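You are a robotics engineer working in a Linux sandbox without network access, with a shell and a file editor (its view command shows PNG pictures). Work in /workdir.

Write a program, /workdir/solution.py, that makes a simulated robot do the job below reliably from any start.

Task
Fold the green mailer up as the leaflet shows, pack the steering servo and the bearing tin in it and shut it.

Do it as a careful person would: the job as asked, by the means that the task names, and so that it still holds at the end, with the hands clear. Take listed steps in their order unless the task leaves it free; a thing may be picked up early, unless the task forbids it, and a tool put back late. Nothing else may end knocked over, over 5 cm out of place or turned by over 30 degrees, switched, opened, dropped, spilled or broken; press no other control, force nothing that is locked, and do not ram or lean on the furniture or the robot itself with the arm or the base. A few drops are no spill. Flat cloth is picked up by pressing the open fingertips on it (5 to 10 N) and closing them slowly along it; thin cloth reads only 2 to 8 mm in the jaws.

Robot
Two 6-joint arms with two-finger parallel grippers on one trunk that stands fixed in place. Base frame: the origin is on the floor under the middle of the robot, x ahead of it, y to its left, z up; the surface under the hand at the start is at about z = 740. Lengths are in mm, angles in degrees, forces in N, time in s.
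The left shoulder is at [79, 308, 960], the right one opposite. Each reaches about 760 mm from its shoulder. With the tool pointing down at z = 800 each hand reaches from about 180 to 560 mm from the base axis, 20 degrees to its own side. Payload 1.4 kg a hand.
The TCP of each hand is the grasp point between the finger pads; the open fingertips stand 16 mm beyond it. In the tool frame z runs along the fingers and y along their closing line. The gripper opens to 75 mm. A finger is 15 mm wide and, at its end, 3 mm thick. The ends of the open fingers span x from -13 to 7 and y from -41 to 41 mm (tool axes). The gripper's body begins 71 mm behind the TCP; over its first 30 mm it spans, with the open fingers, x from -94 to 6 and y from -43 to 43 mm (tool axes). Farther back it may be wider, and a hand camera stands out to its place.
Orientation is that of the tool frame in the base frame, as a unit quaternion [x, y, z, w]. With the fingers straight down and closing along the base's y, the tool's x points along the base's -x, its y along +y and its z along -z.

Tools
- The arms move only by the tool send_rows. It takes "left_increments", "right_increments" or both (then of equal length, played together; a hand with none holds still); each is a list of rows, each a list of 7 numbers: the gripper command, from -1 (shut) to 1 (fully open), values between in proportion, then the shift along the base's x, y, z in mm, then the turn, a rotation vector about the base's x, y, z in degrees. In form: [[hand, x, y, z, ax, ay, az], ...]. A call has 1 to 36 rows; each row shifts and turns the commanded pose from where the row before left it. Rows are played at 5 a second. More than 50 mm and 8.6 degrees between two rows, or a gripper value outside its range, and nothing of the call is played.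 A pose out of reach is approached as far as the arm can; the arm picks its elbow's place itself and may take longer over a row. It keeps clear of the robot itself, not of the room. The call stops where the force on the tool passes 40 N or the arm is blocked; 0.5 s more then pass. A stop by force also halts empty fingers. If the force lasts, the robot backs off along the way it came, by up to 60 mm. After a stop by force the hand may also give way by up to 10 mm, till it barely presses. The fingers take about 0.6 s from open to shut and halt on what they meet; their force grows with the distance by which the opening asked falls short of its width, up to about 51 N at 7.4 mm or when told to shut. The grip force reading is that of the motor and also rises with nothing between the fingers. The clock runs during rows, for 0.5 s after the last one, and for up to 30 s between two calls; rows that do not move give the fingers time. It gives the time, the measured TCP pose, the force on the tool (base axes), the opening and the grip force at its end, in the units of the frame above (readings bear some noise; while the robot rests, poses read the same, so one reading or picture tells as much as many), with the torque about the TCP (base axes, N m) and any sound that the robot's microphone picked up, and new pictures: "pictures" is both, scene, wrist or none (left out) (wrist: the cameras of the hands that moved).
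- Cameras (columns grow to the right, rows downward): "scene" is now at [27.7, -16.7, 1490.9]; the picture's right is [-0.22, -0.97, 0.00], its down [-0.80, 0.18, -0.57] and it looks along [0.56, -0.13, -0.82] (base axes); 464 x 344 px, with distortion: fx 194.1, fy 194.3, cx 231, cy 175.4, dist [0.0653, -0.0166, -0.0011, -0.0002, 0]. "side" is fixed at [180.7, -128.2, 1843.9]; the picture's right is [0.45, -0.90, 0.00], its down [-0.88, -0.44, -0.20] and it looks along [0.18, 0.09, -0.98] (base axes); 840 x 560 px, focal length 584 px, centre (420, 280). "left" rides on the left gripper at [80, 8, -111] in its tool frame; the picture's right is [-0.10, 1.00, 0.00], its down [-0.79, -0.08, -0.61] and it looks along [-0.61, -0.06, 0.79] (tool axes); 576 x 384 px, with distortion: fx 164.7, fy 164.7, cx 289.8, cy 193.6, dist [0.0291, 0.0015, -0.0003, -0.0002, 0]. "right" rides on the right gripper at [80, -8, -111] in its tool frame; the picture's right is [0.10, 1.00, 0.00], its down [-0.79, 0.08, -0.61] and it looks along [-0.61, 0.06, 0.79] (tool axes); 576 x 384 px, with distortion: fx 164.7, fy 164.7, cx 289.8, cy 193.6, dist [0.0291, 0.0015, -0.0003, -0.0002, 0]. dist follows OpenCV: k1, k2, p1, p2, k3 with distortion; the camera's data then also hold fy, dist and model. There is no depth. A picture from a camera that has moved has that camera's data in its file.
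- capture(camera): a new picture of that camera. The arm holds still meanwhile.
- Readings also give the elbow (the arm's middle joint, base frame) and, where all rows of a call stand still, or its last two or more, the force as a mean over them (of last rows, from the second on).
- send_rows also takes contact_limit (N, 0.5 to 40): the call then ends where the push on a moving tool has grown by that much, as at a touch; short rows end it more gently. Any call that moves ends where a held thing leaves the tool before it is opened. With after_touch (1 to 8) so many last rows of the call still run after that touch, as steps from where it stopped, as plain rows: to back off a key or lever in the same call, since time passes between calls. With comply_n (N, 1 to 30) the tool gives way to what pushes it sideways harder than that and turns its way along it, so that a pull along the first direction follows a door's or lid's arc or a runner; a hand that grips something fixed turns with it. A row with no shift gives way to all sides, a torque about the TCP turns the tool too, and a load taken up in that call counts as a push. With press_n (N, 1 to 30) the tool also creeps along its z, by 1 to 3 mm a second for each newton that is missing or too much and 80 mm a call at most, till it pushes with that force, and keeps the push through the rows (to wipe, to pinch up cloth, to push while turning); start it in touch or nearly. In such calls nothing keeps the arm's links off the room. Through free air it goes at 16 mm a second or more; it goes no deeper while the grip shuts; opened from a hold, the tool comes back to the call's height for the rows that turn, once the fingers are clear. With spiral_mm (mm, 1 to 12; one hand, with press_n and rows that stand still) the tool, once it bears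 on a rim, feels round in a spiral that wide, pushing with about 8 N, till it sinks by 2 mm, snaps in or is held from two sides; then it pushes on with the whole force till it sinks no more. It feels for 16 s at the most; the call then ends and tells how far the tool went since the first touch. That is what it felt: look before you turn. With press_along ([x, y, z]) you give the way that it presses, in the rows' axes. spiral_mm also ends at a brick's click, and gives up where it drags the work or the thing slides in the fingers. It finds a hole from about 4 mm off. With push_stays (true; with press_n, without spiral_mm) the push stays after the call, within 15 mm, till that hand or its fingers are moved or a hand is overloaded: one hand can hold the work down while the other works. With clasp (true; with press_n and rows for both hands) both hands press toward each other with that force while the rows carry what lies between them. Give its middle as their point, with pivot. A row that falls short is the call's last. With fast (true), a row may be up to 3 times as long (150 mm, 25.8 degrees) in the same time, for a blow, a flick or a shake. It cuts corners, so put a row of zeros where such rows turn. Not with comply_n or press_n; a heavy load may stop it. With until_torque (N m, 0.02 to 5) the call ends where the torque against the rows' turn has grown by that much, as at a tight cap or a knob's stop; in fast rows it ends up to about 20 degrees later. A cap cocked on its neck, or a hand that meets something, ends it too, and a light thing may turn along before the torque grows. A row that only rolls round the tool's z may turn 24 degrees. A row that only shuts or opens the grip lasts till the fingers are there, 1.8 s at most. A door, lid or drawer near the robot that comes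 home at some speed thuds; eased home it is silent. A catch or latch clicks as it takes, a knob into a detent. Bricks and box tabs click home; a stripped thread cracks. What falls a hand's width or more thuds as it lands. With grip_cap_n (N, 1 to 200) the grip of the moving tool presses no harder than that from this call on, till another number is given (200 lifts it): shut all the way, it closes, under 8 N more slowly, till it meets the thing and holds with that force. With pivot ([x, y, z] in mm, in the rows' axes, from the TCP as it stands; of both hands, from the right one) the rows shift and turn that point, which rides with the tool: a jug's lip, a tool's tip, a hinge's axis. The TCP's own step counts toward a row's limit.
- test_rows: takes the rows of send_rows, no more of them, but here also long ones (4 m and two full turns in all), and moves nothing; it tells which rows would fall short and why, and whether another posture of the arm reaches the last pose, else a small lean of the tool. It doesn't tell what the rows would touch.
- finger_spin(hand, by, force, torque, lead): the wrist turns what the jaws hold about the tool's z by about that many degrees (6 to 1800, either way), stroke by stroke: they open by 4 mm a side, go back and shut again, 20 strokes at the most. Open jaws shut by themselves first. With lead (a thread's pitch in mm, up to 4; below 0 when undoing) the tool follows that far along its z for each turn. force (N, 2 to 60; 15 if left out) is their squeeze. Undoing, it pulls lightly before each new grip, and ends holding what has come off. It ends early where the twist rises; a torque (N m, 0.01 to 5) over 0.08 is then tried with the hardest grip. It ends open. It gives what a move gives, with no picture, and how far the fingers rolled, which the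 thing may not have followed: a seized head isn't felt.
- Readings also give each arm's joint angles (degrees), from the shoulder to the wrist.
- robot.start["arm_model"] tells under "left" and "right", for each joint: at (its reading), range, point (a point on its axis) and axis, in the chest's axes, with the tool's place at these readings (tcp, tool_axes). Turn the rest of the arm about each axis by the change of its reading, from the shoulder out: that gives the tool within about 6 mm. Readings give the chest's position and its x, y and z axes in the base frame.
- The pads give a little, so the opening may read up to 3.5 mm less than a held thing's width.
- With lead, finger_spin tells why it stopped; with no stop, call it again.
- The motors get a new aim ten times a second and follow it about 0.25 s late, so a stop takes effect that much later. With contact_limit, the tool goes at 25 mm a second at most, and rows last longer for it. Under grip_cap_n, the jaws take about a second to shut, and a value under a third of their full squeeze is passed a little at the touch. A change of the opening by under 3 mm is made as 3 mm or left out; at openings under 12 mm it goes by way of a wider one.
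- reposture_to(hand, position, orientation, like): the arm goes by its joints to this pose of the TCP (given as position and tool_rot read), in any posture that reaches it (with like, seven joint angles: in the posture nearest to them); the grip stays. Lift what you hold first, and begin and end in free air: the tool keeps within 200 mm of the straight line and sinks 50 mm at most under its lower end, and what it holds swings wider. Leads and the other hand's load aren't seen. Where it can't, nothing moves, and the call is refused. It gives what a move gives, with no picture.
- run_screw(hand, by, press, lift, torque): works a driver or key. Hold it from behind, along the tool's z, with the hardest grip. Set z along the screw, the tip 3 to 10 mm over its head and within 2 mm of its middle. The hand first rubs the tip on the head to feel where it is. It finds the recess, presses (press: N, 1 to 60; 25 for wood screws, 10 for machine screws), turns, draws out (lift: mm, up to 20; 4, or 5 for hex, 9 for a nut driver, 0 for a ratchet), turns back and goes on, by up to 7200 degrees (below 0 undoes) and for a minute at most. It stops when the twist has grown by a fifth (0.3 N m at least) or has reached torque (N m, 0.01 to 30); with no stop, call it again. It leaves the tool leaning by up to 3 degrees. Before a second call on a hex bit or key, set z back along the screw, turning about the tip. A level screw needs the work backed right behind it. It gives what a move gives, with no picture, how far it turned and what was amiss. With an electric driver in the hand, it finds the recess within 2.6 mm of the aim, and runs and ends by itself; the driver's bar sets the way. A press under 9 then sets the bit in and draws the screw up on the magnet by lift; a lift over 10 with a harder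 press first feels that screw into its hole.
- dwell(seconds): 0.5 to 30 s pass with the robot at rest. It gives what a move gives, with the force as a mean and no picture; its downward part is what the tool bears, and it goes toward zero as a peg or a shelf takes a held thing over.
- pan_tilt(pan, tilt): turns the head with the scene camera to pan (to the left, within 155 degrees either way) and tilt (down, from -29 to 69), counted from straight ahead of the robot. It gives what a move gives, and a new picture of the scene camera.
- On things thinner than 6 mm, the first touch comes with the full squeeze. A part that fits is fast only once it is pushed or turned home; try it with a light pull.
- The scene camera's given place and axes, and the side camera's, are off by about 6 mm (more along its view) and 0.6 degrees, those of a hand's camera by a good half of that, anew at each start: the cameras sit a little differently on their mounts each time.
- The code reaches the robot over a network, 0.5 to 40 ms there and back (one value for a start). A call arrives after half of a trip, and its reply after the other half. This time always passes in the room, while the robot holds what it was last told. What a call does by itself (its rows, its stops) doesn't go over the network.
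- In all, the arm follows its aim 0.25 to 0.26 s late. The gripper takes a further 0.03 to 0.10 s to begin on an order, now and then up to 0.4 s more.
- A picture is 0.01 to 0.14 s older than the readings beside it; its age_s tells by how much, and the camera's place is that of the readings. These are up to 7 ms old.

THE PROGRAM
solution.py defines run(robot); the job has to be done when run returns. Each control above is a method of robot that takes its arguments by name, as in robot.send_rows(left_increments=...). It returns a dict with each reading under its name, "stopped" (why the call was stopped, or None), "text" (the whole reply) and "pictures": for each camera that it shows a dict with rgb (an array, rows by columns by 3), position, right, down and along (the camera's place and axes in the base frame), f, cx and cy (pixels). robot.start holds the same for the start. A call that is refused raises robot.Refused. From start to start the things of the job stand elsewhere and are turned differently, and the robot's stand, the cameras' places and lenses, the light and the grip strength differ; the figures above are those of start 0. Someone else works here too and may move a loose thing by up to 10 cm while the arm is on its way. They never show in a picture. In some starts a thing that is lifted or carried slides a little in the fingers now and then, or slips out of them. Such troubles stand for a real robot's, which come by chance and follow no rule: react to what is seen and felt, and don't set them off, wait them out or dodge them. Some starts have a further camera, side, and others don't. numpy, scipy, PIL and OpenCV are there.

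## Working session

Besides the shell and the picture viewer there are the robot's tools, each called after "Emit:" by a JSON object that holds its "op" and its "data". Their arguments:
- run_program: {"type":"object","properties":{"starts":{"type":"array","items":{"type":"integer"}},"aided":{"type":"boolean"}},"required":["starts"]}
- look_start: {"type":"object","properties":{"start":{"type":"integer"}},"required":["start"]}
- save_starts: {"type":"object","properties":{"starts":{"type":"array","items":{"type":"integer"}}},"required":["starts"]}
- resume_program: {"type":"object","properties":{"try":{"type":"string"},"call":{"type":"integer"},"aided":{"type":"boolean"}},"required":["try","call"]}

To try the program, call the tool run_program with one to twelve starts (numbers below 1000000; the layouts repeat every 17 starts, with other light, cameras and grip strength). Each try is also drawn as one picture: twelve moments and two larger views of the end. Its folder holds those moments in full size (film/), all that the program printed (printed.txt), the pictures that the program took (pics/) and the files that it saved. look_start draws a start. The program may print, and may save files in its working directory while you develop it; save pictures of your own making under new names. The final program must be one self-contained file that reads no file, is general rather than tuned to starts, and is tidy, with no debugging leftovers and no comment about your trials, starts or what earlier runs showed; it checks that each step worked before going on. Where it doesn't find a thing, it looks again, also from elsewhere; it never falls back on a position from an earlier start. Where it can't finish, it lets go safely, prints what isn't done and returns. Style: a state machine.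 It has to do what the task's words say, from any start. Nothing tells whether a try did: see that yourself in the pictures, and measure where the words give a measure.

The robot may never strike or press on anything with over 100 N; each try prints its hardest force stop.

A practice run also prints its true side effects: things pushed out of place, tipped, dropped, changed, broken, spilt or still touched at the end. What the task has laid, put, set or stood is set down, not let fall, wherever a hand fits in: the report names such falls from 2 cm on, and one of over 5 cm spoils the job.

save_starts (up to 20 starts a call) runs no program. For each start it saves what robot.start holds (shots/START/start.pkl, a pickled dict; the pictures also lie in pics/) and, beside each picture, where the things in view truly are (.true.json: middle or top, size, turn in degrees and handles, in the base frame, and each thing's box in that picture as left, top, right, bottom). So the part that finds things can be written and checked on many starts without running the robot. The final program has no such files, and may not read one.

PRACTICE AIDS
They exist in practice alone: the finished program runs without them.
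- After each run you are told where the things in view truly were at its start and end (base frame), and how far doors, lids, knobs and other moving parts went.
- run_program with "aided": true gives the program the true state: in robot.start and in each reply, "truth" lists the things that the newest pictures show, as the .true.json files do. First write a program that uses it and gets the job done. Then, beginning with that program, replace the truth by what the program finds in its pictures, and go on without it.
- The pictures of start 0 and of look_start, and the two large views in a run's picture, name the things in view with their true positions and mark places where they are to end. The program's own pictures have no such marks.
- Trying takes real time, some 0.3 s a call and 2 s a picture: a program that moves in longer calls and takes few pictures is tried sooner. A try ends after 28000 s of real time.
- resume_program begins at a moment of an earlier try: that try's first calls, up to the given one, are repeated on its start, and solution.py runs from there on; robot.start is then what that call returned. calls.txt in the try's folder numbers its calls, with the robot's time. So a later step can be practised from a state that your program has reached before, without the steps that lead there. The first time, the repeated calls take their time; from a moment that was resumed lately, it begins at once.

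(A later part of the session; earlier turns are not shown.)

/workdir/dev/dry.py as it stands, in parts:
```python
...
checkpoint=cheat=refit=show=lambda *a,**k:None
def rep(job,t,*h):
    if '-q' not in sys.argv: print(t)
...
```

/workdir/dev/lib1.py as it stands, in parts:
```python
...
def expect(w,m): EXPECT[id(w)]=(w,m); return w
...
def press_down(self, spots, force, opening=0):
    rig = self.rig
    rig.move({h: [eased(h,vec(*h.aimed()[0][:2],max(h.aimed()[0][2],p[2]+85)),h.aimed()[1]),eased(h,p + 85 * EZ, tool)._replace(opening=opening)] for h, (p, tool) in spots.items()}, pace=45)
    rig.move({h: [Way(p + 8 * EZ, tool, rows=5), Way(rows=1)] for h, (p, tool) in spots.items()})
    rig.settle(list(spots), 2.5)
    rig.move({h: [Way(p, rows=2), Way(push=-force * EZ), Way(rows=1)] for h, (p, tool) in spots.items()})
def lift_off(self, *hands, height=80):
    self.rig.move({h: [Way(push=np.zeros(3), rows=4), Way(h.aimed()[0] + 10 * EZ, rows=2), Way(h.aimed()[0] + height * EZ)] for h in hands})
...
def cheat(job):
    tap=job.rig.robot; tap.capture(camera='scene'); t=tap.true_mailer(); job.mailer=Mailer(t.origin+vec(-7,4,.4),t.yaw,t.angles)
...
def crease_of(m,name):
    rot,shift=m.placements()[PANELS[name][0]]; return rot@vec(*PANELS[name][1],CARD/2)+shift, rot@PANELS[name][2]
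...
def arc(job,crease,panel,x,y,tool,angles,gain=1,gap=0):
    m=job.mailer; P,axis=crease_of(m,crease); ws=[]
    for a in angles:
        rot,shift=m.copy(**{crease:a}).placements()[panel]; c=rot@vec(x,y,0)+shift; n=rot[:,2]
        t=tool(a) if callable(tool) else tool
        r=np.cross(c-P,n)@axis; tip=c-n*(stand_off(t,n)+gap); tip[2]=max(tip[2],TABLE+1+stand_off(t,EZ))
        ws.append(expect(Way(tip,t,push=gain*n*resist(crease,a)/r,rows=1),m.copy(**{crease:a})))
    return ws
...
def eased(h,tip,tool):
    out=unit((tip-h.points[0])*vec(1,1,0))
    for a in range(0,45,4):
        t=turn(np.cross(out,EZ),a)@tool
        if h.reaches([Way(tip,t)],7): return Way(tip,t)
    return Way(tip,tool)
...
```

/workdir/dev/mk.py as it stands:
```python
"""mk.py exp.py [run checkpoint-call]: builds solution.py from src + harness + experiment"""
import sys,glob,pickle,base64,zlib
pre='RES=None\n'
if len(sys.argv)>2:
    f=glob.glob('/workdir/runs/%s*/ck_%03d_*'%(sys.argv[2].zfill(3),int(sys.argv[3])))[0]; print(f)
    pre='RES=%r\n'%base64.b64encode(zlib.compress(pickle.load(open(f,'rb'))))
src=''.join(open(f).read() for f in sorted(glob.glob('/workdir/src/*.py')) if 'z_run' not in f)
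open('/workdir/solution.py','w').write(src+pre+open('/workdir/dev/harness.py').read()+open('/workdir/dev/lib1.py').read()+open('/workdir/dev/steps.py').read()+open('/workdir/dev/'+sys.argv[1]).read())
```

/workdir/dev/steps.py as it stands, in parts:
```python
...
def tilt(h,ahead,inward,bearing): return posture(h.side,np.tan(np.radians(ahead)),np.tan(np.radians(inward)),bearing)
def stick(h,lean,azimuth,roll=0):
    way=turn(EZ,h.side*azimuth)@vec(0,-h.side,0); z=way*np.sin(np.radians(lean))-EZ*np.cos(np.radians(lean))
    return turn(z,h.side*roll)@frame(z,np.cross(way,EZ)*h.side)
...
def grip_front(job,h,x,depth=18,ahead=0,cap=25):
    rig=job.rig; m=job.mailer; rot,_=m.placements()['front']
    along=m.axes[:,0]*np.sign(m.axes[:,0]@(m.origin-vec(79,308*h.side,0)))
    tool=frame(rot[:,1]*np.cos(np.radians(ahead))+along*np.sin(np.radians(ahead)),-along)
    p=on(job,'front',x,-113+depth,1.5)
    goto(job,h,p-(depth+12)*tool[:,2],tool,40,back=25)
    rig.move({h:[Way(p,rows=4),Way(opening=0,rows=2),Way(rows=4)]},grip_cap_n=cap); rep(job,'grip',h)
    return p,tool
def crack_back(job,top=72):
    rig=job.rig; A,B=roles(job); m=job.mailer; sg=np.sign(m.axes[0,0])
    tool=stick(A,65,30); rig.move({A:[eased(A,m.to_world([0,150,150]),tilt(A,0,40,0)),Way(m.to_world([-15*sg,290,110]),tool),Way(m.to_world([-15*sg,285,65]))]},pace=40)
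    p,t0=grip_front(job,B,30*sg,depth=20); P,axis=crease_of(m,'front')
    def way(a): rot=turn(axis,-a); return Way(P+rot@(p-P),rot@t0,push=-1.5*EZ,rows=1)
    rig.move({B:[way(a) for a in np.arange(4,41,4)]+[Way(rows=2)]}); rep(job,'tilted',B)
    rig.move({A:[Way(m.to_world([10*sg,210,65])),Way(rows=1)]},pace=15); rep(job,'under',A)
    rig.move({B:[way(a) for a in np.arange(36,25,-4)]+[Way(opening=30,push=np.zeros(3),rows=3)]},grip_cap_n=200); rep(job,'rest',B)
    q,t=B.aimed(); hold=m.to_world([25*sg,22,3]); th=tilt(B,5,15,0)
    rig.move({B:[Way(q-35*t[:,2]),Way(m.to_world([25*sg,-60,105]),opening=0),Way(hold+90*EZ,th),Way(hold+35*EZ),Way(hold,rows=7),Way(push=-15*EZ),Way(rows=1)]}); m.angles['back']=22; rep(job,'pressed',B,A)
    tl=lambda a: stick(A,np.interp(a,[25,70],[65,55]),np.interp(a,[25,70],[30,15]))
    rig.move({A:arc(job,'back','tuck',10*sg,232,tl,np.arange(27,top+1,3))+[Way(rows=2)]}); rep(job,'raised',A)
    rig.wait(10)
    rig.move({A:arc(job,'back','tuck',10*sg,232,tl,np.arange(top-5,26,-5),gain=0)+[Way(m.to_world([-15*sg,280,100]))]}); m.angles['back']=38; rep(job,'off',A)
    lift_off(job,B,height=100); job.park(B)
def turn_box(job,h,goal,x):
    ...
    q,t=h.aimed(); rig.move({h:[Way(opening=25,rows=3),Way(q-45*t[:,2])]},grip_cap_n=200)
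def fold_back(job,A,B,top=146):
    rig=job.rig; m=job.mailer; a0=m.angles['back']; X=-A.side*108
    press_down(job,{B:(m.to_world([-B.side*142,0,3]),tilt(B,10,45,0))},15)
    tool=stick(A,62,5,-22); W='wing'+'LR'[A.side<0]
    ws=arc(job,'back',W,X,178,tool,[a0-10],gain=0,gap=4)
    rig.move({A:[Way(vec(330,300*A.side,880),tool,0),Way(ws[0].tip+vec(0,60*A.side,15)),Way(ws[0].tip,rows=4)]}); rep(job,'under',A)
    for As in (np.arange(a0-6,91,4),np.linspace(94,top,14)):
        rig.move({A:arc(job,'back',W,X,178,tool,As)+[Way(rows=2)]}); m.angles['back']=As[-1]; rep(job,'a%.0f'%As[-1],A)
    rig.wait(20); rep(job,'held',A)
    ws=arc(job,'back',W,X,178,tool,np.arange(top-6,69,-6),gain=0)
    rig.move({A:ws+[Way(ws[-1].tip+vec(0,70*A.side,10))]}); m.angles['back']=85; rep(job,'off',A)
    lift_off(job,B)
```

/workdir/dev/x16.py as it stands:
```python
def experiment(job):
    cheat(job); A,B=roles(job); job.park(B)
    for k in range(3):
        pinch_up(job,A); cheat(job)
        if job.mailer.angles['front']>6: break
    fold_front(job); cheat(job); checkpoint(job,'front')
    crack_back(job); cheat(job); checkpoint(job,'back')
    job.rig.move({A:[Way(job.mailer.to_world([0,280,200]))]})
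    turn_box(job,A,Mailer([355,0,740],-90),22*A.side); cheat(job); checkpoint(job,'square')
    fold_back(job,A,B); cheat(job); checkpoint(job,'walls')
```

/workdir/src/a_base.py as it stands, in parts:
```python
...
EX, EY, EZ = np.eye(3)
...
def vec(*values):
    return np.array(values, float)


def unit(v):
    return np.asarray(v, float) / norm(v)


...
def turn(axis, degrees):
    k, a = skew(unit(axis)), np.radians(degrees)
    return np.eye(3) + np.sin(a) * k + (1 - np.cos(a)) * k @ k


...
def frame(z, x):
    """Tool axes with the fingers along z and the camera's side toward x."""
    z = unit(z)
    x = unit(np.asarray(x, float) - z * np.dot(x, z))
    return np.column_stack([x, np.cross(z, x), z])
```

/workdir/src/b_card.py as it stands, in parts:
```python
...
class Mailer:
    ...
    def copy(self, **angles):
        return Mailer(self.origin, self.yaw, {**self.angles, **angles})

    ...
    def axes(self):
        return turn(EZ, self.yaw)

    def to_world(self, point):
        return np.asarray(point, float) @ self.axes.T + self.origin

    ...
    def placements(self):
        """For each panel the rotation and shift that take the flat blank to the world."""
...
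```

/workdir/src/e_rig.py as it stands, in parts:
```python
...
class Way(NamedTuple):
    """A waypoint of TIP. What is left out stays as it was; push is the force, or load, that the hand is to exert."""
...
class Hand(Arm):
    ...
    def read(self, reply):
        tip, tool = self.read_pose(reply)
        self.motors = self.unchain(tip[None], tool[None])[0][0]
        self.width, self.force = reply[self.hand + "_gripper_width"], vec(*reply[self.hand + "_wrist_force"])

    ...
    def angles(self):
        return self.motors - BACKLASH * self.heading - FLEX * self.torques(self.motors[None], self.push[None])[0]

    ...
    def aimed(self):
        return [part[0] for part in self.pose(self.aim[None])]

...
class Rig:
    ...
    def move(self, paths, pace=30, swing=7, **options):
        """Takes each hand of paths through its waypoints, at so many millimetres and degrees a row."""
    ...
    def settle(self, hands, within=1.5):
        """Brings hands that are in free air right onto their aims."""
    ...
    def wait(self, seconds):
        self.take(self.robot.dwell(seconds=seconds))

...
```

View /workdir/tmp/a.png

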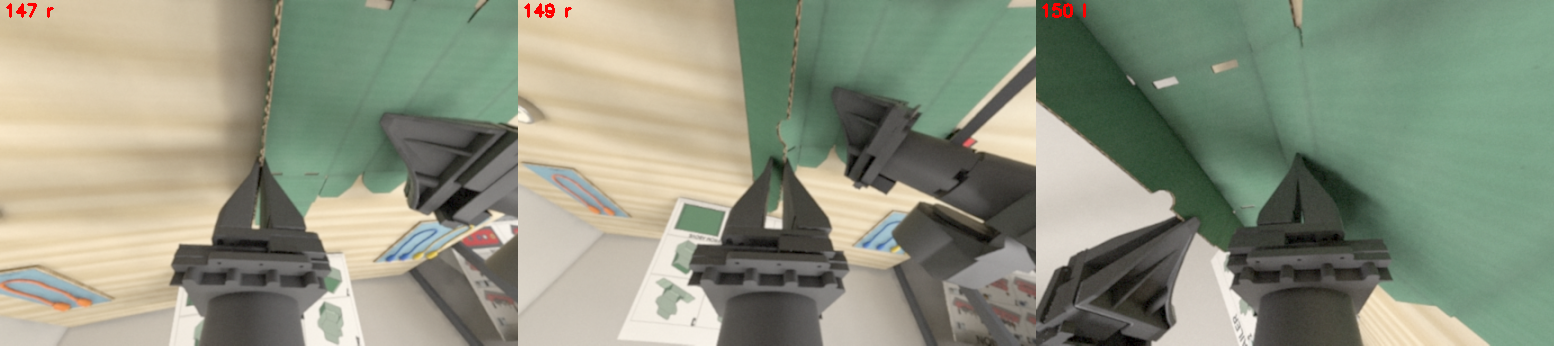

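```bash
cd /workdir
python3 - <<'E'
p='/workdir/dev/steps.py'; s=open(p).read()
a=s.index("    tool=stick(A,65,30); rig.move({A:[eased"); b=s.index("    tl=lambda a: stick(A")
s=s[:a]+'''    press_down(job,{A:(m.to_world([0,88,3]),stick(A,48,8))},18)
    p,t0=grip_front(job,B,-24*sg,depth=26,cap=200); P,axis=crease_of(m,'back')
    def way(a,f):
        q=P+turn(-axis,a)@(p-P); return Way(q,turn(-axis,.42*a)@t0,push=f*unit(np.cross(-axis,q-P)),rows=1)
    rig.move({B:[way(a,np.interp(a,[0,16,28],[0,3.5,1.2])) for a in np.arange(2,41,2.5)]+[Way(rows=2)]}); rep(job,'lifted',B,A)
    rig.wait(5)
    rig.move({B:[way(a,0) for a in np.linspace(36,20,5)]+[Way(opening=30,rows=3)]}); q,t=B.aimed()
    tool=stick(A,55,25); hold=m.to_world([15*sg,22,3]); th=tilt(B,5,15,0)
    rig.move({B:[eased(B,q+45*EZ-15*m.axes[:,1],t)],A:[Way(push=np.zeros(3),rows=4),Way(m.to_world([0,110,70])),Way(m.to_world([-15*sg,285,70]),tool)]}); rep(job,'free',B)
    rig.move({B:[Way(hold+100*EZ,th,0),Way(hold+30*EZ),Way(hold,rows=6),Way(push=-15*EZ),Way(rows=1)],A:[Way(m.to_world([-15*sg,290,10]))]}); m.angles['back']=10; rep(job,'pressed',B,A)
    rig.settle([A]); rig.move({A:[Way(m.to_world([-15*sg,285,5])),Way(m.to_world([10*sg,238,5]),rows=5),Way(rows=1)]}); rep(job,'under',A)
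'''+s[b:]
s=s.replace("[65,55]),np.interp(a,[25,70],[30,15]))","[55,55]),np.interp(a,[25,70],[25,15]))").replace("np.arange(27,top+1,3)","np.arange(9,top+1,3)")
s=s.replace("tool=frame(rot[:,1]*np.cos(np.radians(ahead))","tool=frame(-EZ*np.cos(np.radians(ahead))")
open(p,'w').write(s)
E
sed -i '/^    for k in range(3)/,/^    fold_front/d; s/; job.park(B)$//' dev/x16.py; ls runs/032*/ck*; python3 dev/mk.py x16.py 32 135 2>&1 | tail -1;  python3 dev/dry.py -q
```

```text
runs/032_start15/ck_135_front.pkl
runs/032_start15/ck_161_back.pkl
/workdir/runs/032_start15/ck_135_front.pkl
   crack_back>grip_front:853 n10 R.front 5@5
   crack_back:867 n7 L.tuck 0@4
   crack_back:869 n24 L.tuck 0@0
   crack_back:871 n12 L.tuck 0@3
   fold_back:886 n31 L.wingL 6@30
   fold_back:888 n17 L.wingL 5@14
   fold_back:888 n16 L.wingL 5@0
   fold_back:891 n15 L.wingL 5@9
```

Emit:
{"op": "resume_program", "data": {"try": "032_start15", "call": 135, "aided": true}}

```text
start 15: the program ran to its end; ended at 351 s after 65 calls; force stops 0; side effects: none; picture: runs/033_start15/film.png
truly, at the start (base frame, mm): green mailer middle [364.0, -44.0, 741.0], turned -73.0 degrees; steering servo middle [481.0, 223.0, 750.0], turned -75.0 degrees; green mailer inside top [367.0, -43.0, 743.0], turned -73.0 degrees; bearing tin middle [467.0, -410.0, 748.0], turned -74.0 degrees; green mailer left outer wall middle [328.0, 71.0, 741.0], turned to -0.0 degrees (shut 90.0, open 0.0); green mailer left wall top middle [318.0, 102.0, 741.0], turned to 0.0 degrees (shut 90.0, open 0.0); green mailer left inner wall middle [308.0, 133.0, 741.0], turned to 0.0 degrees (shut 90.0, open 0.0); green mailer left back ear middle [409.0, 86.0, 741.0], turned to 0.0 degrees (shut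 90.0, open 0.0); green mailer left front ear middle [252.0, 37.0, 741.0], turned to -0.0 degrees (shut 90.0, open 0.0); green mailer back wall middle [443.0, -19.0, 741.0], turned to -0.0 degrees (shut 90.0, open 0.0); green mailer front wall middle [284.0, -69.0, 741.0], turned to 0.0 degrees (shut 90.0, open 0.0); green mailer left lid wing middle [492.0, 102.0, 741.0], turned to 0.0 degrees (shut 90.0, open 0.0); green mailer lid middle [521.0, 5.0, 741.0], turned to -0.0 degrees (shut 90.0, open 0.0); green mailer right outer wall middle [400.0, -159.0, 741.0], turned to -0.0 degrees (shut 90.0, open 0.0); green mailer right back ear middle [475.0, -126.0, 741.0], turned to 0.0 degrees (shut 90.0, open 0.0); green mailer right front ear middle [318.0, -175.0, 741.0], turned to -0.0 degrees (shut 90.0, open 0.0)
truly, at the end (base frame, mm): green mailer middle [273.0, -17.0, 742.0], turned -59.0 degrees; steering servo middle [432.0, 280.0, 750.0], turned -169.0 degrees; green mailer inside top [277.0, -15.0, 743.0], turned -59.0 degrees; bearing tin middle [467.0, -410.0, 748.0], turned -74.0 degrees; green mailer right wall top middle [352.0, -148.0, 742.0], turned to 1.3 degrees (shut 90.0, open 0.0); green mailer right inner wall middle [369.0, -176.0, 742.0], turned to -0.0 degrees (shut 90.0, open 0.0); green mailer tuck flap middle [456.0, 93.0, 844.0], turned to 1.0 degrees (shut 90.0, open 0.0); green mailer right front ear middle [282.0, -141.0, 769.0], turned to -0.6 degrees (shut 90.0, open 0.0); green mailer right outer wall middle [335.0, -120.0, 742.0], turned to -0.0 degrees (shut 90.0, open 0.0); green mailer right back ear middle [397.0, -72.0, 756.0], turned to -0.2 degrees (shut 90.0, open 0.0); green mailer left lid wing middle [348.0, 146.0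, 802.0], turned to 1.3 degrees (shut 90.0, open 0.0); green mailer lid middle [400.0, 60.0, 801.0], turned to 0.8 degrees (shut 90.0, open 0.0); green mailer right lid wing middle [453.0, -27.0, 802.0], turned to 0.5 degrees (shut 90.0, open 0.0); green mailer front wall middle [225.0, -46.0, 771.0], turned to 84.6 degrees (shut 90.0, open 0.0); green mailer back wall middle [341.0, 24.0, 757.0], turned to 32.2 degrees (shut 90.0, open 0.0); green mailer left back ear middle [283.0, 119.0, 757.0], turned to 0.3 degrees (shut 90.0, open 0.0)
truly, parts that move: green mailer left outer wall turns from 90 (shut) to 0 (open) degrees: -0 at the start, -0.1 to 0.8 on the way, 0.3 at the end; green mailer left wall top turns from 90 (shut) to 0 (open) degrees: 0 at the start, -5.9 to 0 on the way, -0.3 at the end; green mailer left inner wall turns from 90 (shut) to 0 (open) degrees: 0 at the start, -1.4 to 0 on the way, -1.3 at the end; green mailer left back ear turns from 90 (shut) to 0 (open) degrees: 0 at the start, 0 to 0.3 on the way, 0.3 at the end; green mailer left front ear turns from 90 (shut) to 0 (open) degrees: -0 at the start, -14.8 to 1.3 on the way, -0.6 at the end; green mailer back wall turns from 90 (shut) to 0 (open) degrees: -0 at the start, -0 to 64.6 on the way, 32.2 at the end; green mailer front wall turns from 90 (shut) to 0 (open) degrees: 0 at the start, 0 to 142 on the way, 84.6 at the end; green mailer left lid wing turns from 90 (shut) to 0 (open) degrees: 0 at the start, 0 to 7.5 on the way, 1.3 at the end
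146 grip  R(-21,-53,36) e(3,4,2) r(1,-1,0) F(1,-1,3) w2 | front=89 Rbackear=1 M(357,-3,741) -6 t0
149 lifted  R(-21,-20,98) e(3,-9,0) r(-2,-0,0) F(-1,-8,-2) w2 L(-2,87,5) e(-2,-1,2) r(-2,0,0) F(-0,2,17) w0 | Ltop=-6 back=35 front=74 Rbackear=1 M(359,7,773) -6 t35
153 free  R(-24,-54,119) e(0,1,4) r(1,1,0) F(-0,0,-2) w31 | Louter=1 Ltop=-1 Linner=-1 back=15 front=83 Router=1 Rbackear=1 M(358,-1,756) -6 t15
156 pressed  R(11,24,2) e(-4,2,-1) r(1,1,0) F(0,2,14) w0 L(-12,293,10) e(3,3,-0) r(0,-0,0) F(-2,-2,2) w0 | Ltop=-1 Linner=-1 back=15 front=83 Rbackear=1 M(357,-3,741) -6 t0
163 under  L(8,237,6) e(-3,-1,1) r(-1,0,-0) F(2,2,-4) w0 | Ltop=-1 Linner=-1 back=15 front=83 Rbackear=1 M(357,-3,741) -6 t0
165 raised  L(10,116,169) e(0,1,0) r(1,-0,0) F(0,2,-2) w0 | Ltop=-1 Linner=-1 back=64 front=83 lid=10 Rbackear=1 tuck=3 M(357,-4,741) -6 t0
168 off  L(-9,284,101) e(6,4,1) r(1,-1,1) F(-3,-2,1) w0 | Ltop=-1 Linner=-1 back=32 front=83 lid=1 Rbackear=1 tuck=1 M(357,-4,741) -6 t0
180 grip  L(20,-60,40) e(-2,-1,-2) r(-0,0,-0) F(-1,0,4) w3 | Ltop=-1 Linner=-1 back=31 front=90 Rbackear=1 tuck=1 M(357,-10,741) -7 t0
182 turned  L(23,-58,41) e(1,1,-2) r(0,-0,0) F(3,2,-2) w3 | Linner=-1 back=30 front=89 Rbackear=1 tuck=1 M(358,-6,742) -90 t0
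190 under  L(-108,172,35) e(-0,-3,2) r(0,0,-1) F(-0,5,-2) w0 | Linner=-1 back=30 front=85 Rbackear=1 tuck=1 M(359,-6,741) -90 t0
192 a88  L(-111,68,120) e(-3,1,-5) r(-0,0,0) F(-3,5,-2) w0 | Linner=-1 back=64 front=85 Llidwing=8 lid=5 Router=2 Rtop=3 tuck=1 M(337,-4,753) -82 t5
194 a146  L(-111,-47,68) e(-3,-1,-8) r(-0,2,1) F(-3,2,1) w0 | Linner=-1 back=60 front=85 Llidwing=2 lid=4 Rtop=1 tuck=1 M(269,-18,742) -58 t0
196 held  L(-110,-48,66) e(-2,-2,-9) r(-0,2,0) F(-2,1,1) w0 | Linner=-1 back=60 front=85 Llidwing=2 lid=3 Rtop=1 tuck=1 M(269,-18,742) -57 t0
198 off  L(-179,100,130) e(-1,4,1) r(0,1,1) F(2,-4,1) w0 | Linner=-1 back=32 front=85 Llidwing=1 lid=1 Rtop=1 tuck=1 M(273,-17,741) -59 t0
```

```bash
cd /workdir
python3 - <<'E'
p='/workdir/dev/steps.py'; s=open(p).read()
s=s[:s.index("def fold_back(")]+'''def fold_back(job,A,B,top=150):
    rig=job.rig; m=job.mailer; a0=m.angles['back']
    press_down(job,{B:(m.to_world([-B.side*112,-25,3]),stick(B,50,5))},21)
    def ways(As,gain=1,gap=0):
        ws=[]
        for a in As:
            w=arc(job,'back','lid',-A.side*np.interp(a,[65,100],[100,50]),172,stick(A,60,np.interp(a,[40,90],[5,-3]),np.interp(a,[80,140],[-10,-45])),[a],gain,gap)[0]
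            down=-m.copy(back=a).placements()['back'][0][:,1]
            ws.append(expect(w._replace(push=w.push+.5*norm(w.push)*down),m.copy(back=a)))
        return ws
    ws=ways([a0-10],0,4)
    rig.move({A:[Way(vec(330,300*A.side,880),ws[0].tool,0),Way(ws[0].tip+vec(0,60*A.side,15)),Way(ws[0].tip,rows=4)]}); rep(job,'under',A)
    for As in (np.arange(a0-6,71,4),np.linspace(74,110,10),np.linspace(114,top,10)):
        rig.move({A:ways(As)+[Way(rows=2)]}); m.angles['back']=As[-1]; rep(job,'a%.0f'%As[-1],A)
    rig.wait(20); rep(job,'held',A)
    ws=ways(np.arange(top-6,69,-6),0)
    rig.move({A:ws+[Way(ws[-1].tip+vec(0,70*A.side,10))]}); m.angles['back']=85; rep(job,'off',A)
    lift_off(job,B,height=50)
'''
open(p,'w').write(s)
E
cat > dev/x17.py <<'E'
def experiment(job):
    cheat(job); A,B=job.left,job.right
    fold_back(job,A,B); cheat(job); checkpoint(job,'walls')
E
ls runs/033*/ck*; python3 dev/mk.py x17.py 33 184 2>&1 | tail -1;  python3 dev/dry.py -q
```

```text
runs/033_start15/ck_171_back.pkl
runs/033_start15/ck_184_square.pkl
runs/033_start15/ck_200_walls.pkl
/workdir/runs/033_start15/ck_184_square.pkl
   fold_back>press_down:742 n9 pair 38@8
   fold_back>press_down:743 n6 pair 42@0
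   fold_back:892 n30 L.wingL 0@29
   fold_back:894 n14 L.wingL 0@7
   fold_back:894 n12 L.lid 1@9; L.wingL 0@3
   fold_back:894 n12 L.lid 1@0; L.wingL 0@0; R.back_earR 8@8; R.wingR 7@6
   fold_back:897 n16 L.lid 1@5; L.wingL 0@5; R.back_earR 8@0; R.wingR 7@1
```

```bash
cd /workdir && ls && wc -l src/*.py dev/*.py
```

```text
dev
pics
runs
shots
solution.py
src
start0
tmp
   49 src/a_base.py
  100 src/b_card.py
  107 src/c_arm.py
  184 src/d_sight.py
  182 src/e_rig.py
   58 src/g_job.py
   12 dev/cam.py
   48 dev/dry.py
   21 dev/e1.py
   15 dev/e2.py
   12 dev/e3.py
   24 dev/e4.py
   30 dev/e5.py
   80 dev/fit0.py
   35 dev/geo.py
   54 dev/harness.py
   27 dev/kin.py
    6 dev/lg.py
   82 dev/lib0.py
   68 dev/lib1.py
    9 dev/load.py
    8 dev/mk.py
   14 dev/plan.py
   12 dev/replay.py
   24 dev/sheet.py
   95 dev/steps.py
   13 dev/x1.py
   29 dev/x10.py
   31 dev/x11.py
   21 dev/x12.py
   12 dev/x13.py
    4 dev/x14.py
   30 dev/x15.py
    6 dev/x16.py
    3 dev/x17.py
   26 dev/x2.py
   24 dev/x3.py
   22 dev/x4.py
   22 dev/x5.py
   27 dev/x6.py
   30 dev/x7.py
   30 dev/x8.py
   36 dev/x9.py
 1722 total
```

```bash
cd /workdir && cat src/a_base.py src/b_card.py src/c_arm.py
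```

```text
from typing import NamedTuple

import cv2
import numpy as np
from numpy.linalg import norm
from scipy.optimize import least_squares
from scipy.spatial.transform import Rotation

HANDS = ("left", "right")
EX, EY, EZ = np.eye(3)
FIELD = ((0, 900), (-750, 750))  # the part of the room that is searched, in x and y


def vec(*values):
    return np.array(values, float)


def unit(v):
    return np.asarray(v, float) / norm(v)


def skew(v):
    return np.array([[0, -v[2], v[1]], [v[2], 0, -v[0]], [-v[1], v[0], 0]])


def turn(axis, degrees):
    k, a = skew(unit(axis)), np.radians(degrees)
    return np.eye(3) + np.sin(a) * k + (1 - np.cos(a)) * k @ k


def from_rotvec(degrees):
    return Rotation.from_rotvec(np.radians(degrees)).as_matrix()


def to_rotvec(matrix):
    return np.degrees(Rotation.from_matrix(matrix).as_rotvec())


def wrap(degrees):
    return (degrees + 180) % 360 - 180


def frame(z, x):
    """Tool axes with the fingers along z and the camera's side toward x."""
    z = unit(z)
    x = unit(np.asarray(x, float) - z * np.dot(x, z))
    return np.column_stack([x, np.cross(z, x), z])


# ------------------------------------------------------------------ the mailer
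# Its own frame: x along the base to the right, y toward the lid, z up from the table.

CARD = 3.0


def mirrored(half):
    return half + [(-x, y) for x, y in reversed(half)]


def build_panels():
    """name: (parent, point on the crease, crease axis, outline in the flat blank)"""
    corner = [(52.5 + 22 * np.cos(a), 248.5 + 22 * np.sin(a)) for a in np.radians([0, 22, 45, 68, 90])]
    notch = [(10.5, -113), (9.1, -107.8), (5.2, -103.9)]
    panels = {
        "base": (None, (0, 0), EX, mirrored([(90.7, -54), (90.7, 54)])),
        "front": ("base", (0, -54), -EX, mirrored([(0.1, -102.5)] + notch[::-1] + [(87.4, -113), (87.4, -54)])),
        "back": ("base", (0, 54), EX, mirrored([(87.4, 54), (87.4, 113)])),
        "lid": ("back", (0, 113), EX, mirrored([(79.2, 113), (79.2, 217.5)])),
        "tuck": ("lid", (0, 217.5), EX, mirrored([(74.5, 217.5)] + corner)),
    }
    ear = [(87.4, 57), (133, 57), (137, 61), (137, 96), (112, 110), (87.4, 111)]
    wing = [(79.2, 116), (90, 118), (102, 125.5), (115, 139), (129, 160), (129, 193), (79.2, 210.5)]
    for s, side in ((1, "R"), (-1, "L")):
        parts = {
            "outer": ("base", 90.7, [(90.7, -54.5), (149.9, -54.5), (149.9, 54.5), (90.7, 54.5)]),
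            "top": ("outer" + side, 149.9, [(149.9, -51), (156.6, -51), (156.6, 51), (149.9, 51)]),
            "inner": ("top" + side, 156.6, [(156.6, -51), (214, -48), (214, 48), (156.6, 51)]),
            "front_ear": ("front", 87.4, [(x, -y) for x, y in reversed(ear)]),
            "back_ear": ("back", 87.4, ear),
            "wing": ("lid", 79.2, wing),
        }
        for name, (parent, x, outline) in parts.items():
            panels[name + side] = (parent, (s * x, 0), -s * EY, [(s * a, b) for a, b in outline[::s]])
    return panels


PANELS = build_panels()
NAMES = list(PANELS)
CREASES = NAMES[1:]


def lineage(name):
    return [] if name == "base" else lineage(PANELS[name][0]) + [name]


def sample_outline(outline, pitch):
    """Points along an outline and the direction of the edge at each."""
    points, tangents = [], []
    for a, b in zip(outline, outline[1:] + outline[:1]):
        a, b = vec(*a, 0), vec(*b, 0)
        n = max(1, round(norm(b - a) / pitch))
        points += [a + (b - a) * (i + 0.5) / n for i in range(n)]
        tangents += [unit(b - a)] * n
    return np.array(points), np.array(tangents)


def fine_outline(outline):
    points = []
    for a, b in zip(outline, outline[1:] + outline[:1]):
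        n = int(np.hypot(b[0] - a[0], b[1] - a[1]) // 25) + 1
        points += list(np.linspace(vec(*a, 0), vec(*b, 0), n, endpoint=False))
    return np.array(points)


EDGES = {name: sample_outline(panel[3], 4.0) for name, panel in PANELS.items()}
OUTLINES = {name: fine_outline(panel[3]) for name, panel in PANELS.items()}


class Mailer:
    """Where the mailer lies and how far each crease is folded."""

    def __init__(self, origin, yaw, angles=None):
        self.origin, self.yaw = np.array(origin, float), float(yaw)
        self.angles = dict(angles or dict.fromkeys(CREASES, 0.0))

    def copy(self, **angles):
        return Mailer(self.origin, self.yaw, {**self.angles, **angles})

    @property
    def axes(self):
        return turn(EZ, self.yaw)

    def to_world(self, point):
        return np.asarray(point, float) @ self.axes.T + self.origin

    def to_own(self, point):
        return (np.asarray(point, float) - self.origin) @ self.axes

    def placements(self):
        """For each panel the rotation and shift that take the flat blank to the world."""
        placed = {"base": (self.axes, self.origin)}
        for name in CREASES:
            parent, point, axis, _ = PANELS[name]
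            rot, shift = placed[parent]
            fold, pivot = turn(axis, self.angles[name]), vec(*point, CARD / 2)
            placed[name] = (rot @ fold, shift + rot @ (pivot - fold @ pivot))
        return placed


# ------------------------------------------------------------------ the arms

JOINTS = [0, 1, 3, 4, 5, 6]
SOFTNESS = np.degrees(1 / vec(80, 80, 80, 15, 15, 10))  # degrees that a motor gives for each N m
FLEX = vec(0.04, 0.04, 0.04, 0.6, 0.5, 0.6)  # and the joint beyond the motor
DEADBAND = vec(0.37, 1.05, 0.86, 0.95, 0.92, 0.72)  # degrees that a joint trails by friction
BACKLASH = vec(0.2, 0.08, 0.04, 0.07, 0.07, 0.09)
TIP = vec(-1, 0, 16)  # midway between the fingertips, in the tool frame

# How an arm truly stands: joint offsets, sag of joints 2, 4 and 5, shift and tilt of the
# shoulder, shift and turn of the hand's camera. What is expected, and how far it may be off.
ERRORS_EXPECTED = vec(*[0] * 6, 0.07, 0.35, -0.45, 0, 0, 0, 0, -0.2, *[0] * 6)
ERRORS_SPREAD = vec(1, 1, 1, 4, 3, 4, 0.03, 0.2, 0.2, 20, 4, 4, 0.15, 0.2, 3, 3, 3, 0.3, 0.3, 0.3)


def turns(axis, degrees):
    k, a = skew(axis), np.radians(degrees)[:, None, None]
    return np.eye(3) + np.sin(a) * k + (1 - np.cos(a)) * (k @ k)


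class Arm:
    """Kinematics of one arm. Joint angles come as rows; poses are those of TIP."""

    def __init__(self, hand, start):
        model, chest = start["arm_model"][hand], vec(*start["chest position"])
        self.hand = hand
        self.at = vec(*model["at"])[JOINTS]
        self.limits = np.array(model["range"])[JOINTS]
        self.points = np.array(model["point"])[JOINTS] + chest
        self.axes = [unit(a) for a in np.array(model["axis"])[JOINTS]]
        self.tool = Rotation.from_matrix(np.transpose(model["tool_axes"])).as_matrix()
        self.tip = model["tcp"] + chest + self.tool @ TIP
        tip, axes = self.read_pose(start)
        camera = View(start["pictures"][hand])
        self.mount = axes.T @ (camera.position - tip), axes.T @ camera.axes
        self.errors = ERRORS_EXPECTED.copy()

    def read_pose(self, reply):
        axes = Rotation.from_quat(reply[self.hand + "_tool_rot"]).as_matrix()
        return reply[self.hand + "_position"] + axes @ TIP, axes

    def chain(self, q):
        """Tip, tool axes, and each joint's place and axis for an arm without errors."""
        rot, shift = np.tile(np.eye(3), (len(q), 1, 1)), np.zeros((len(q), 3))
        places, axes = [], []
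        for point, axis, angle in zip(self.points, self.axes, (q - self.at).T):
            places.append(rot @ point + shift)
            axes.append(rot @ axis)
            rot = rot @ turns(axis, angle)
            shift = places[-1] - rot @ point
        return rot @ self.tip + shift, rot @ self.tool, np.stack(places, 1), np.stack(axes, 1)

    def unchain(self, tips, tools):
        """Joint angles for poses of an arm without errors, and the room left to the joints' ends."""
        q = np.tile(vec(0, 35, 85, 55, 90, 0), (len(tips), 1))
        out = tips - 150 * tools[:, :, 2] - self.points[0]
        q[:, 0] = np.degrees(np.arctan2(out[:, 1], out[:, 0])) * self.axes[0][2]
        for _ in range(60):
            tip, tool, places, axes = self.chain(q)
            miss = np.hstack([tips - tip, 200 * np.radians(to_rotvec(tools @ tool.transpose(0, 2, 1)))])
            if abs(miss).max() < 0.01:
                break
            jac = np.concatenate([np.cross(axes, tip[:, None] - places), 200 * axes], 2)
            normal = jac @ jac.transpose(0, 2, 1) + 25 * np.eye(6)
            step = np.degrees(np.linalg.solve(normal, jac @ miss[..., None]))[..., 0]
            q += step / np.maximum(1, abs(step).max(1, keepdims=True) / 20)
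        q[:, 5] = wrap(q[:, 5])
        room = np.minimum(q - self.limits[:, 0], self.limits[:, 1] - q).min(1)
        return q, np.where(abs(miss).max(1) < 0.5, room, -99)

    def sag(self, q):
        tip, tool, places, axes = self.chain(q)
        middles = np.concatenate([(places[:, 1:5] + places[:, 2:]) / 2, (tip + tool @ vec(-40, 0, -106))[:, None]], 1)
        weights = vec(1.5, 1, 0.45, 0.4, 0.7)[:, None] * -9.81e-3 * EZ
        bent = np.zeros_like(q)
        for j, give in zip((1, 3, 4), self.errors[6:9]):
            moment = np.cross(middles[:, j - 1:] - places[:, j, None], weights[j - 1:]).sum(1)
            bent[:, j] = give * (moment * axes[:, j]).sum(1)
        return bent

    def shoulder(self):
        tilt = from_rotvec([*self.errors[12:14], 0])
        return tilt, self.errors[9:12] + self.points[0] - tilt @ self.points[0]

    def pose(self, q):
        """Where the hand truly is at these motor angles."""
        tip, tool, _, _ = self.chain(q + self.errors[:6] + self.sag(q))
        tilt, shift = self.shoulder()
        return tip @ tilt.T + shift, tilt @ tool

    def camera(self, q):
        tip, tool = self.pose(q)
        return tip + tool @ (self.mount[0] + self.errors[14:17]), tool @ from_rotvec(self.errors[17:]) @ self.mount[1]

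    def solve(self, tips, tools):
        """Motor angles that truly put the hand at these poses, and the room left to the joints' ends."""
        tilt, shift = self.shoulder()
        q, room = self.unchain((np.array(tips) - shift) @ tilt, tilt.T @ np.array(tools))
        q = q - self.errors[:6] - self.sag(q)
        return q, np.where(room > -99, np.minimum(q - self.limits[:, 0], self.limits[:, 1] - q).min(1), room)

    def torques(self, q, loads):
        """What each joint has to exert, in N m, for the tip to exert these forces and moments."""
        tip, _, places, axes = self.chain(q)
        return (np.concatenate([np.cross(axes, tip[:, None] - places), axes], 2) @ loads[..., None])[..., 0] / 1000
```

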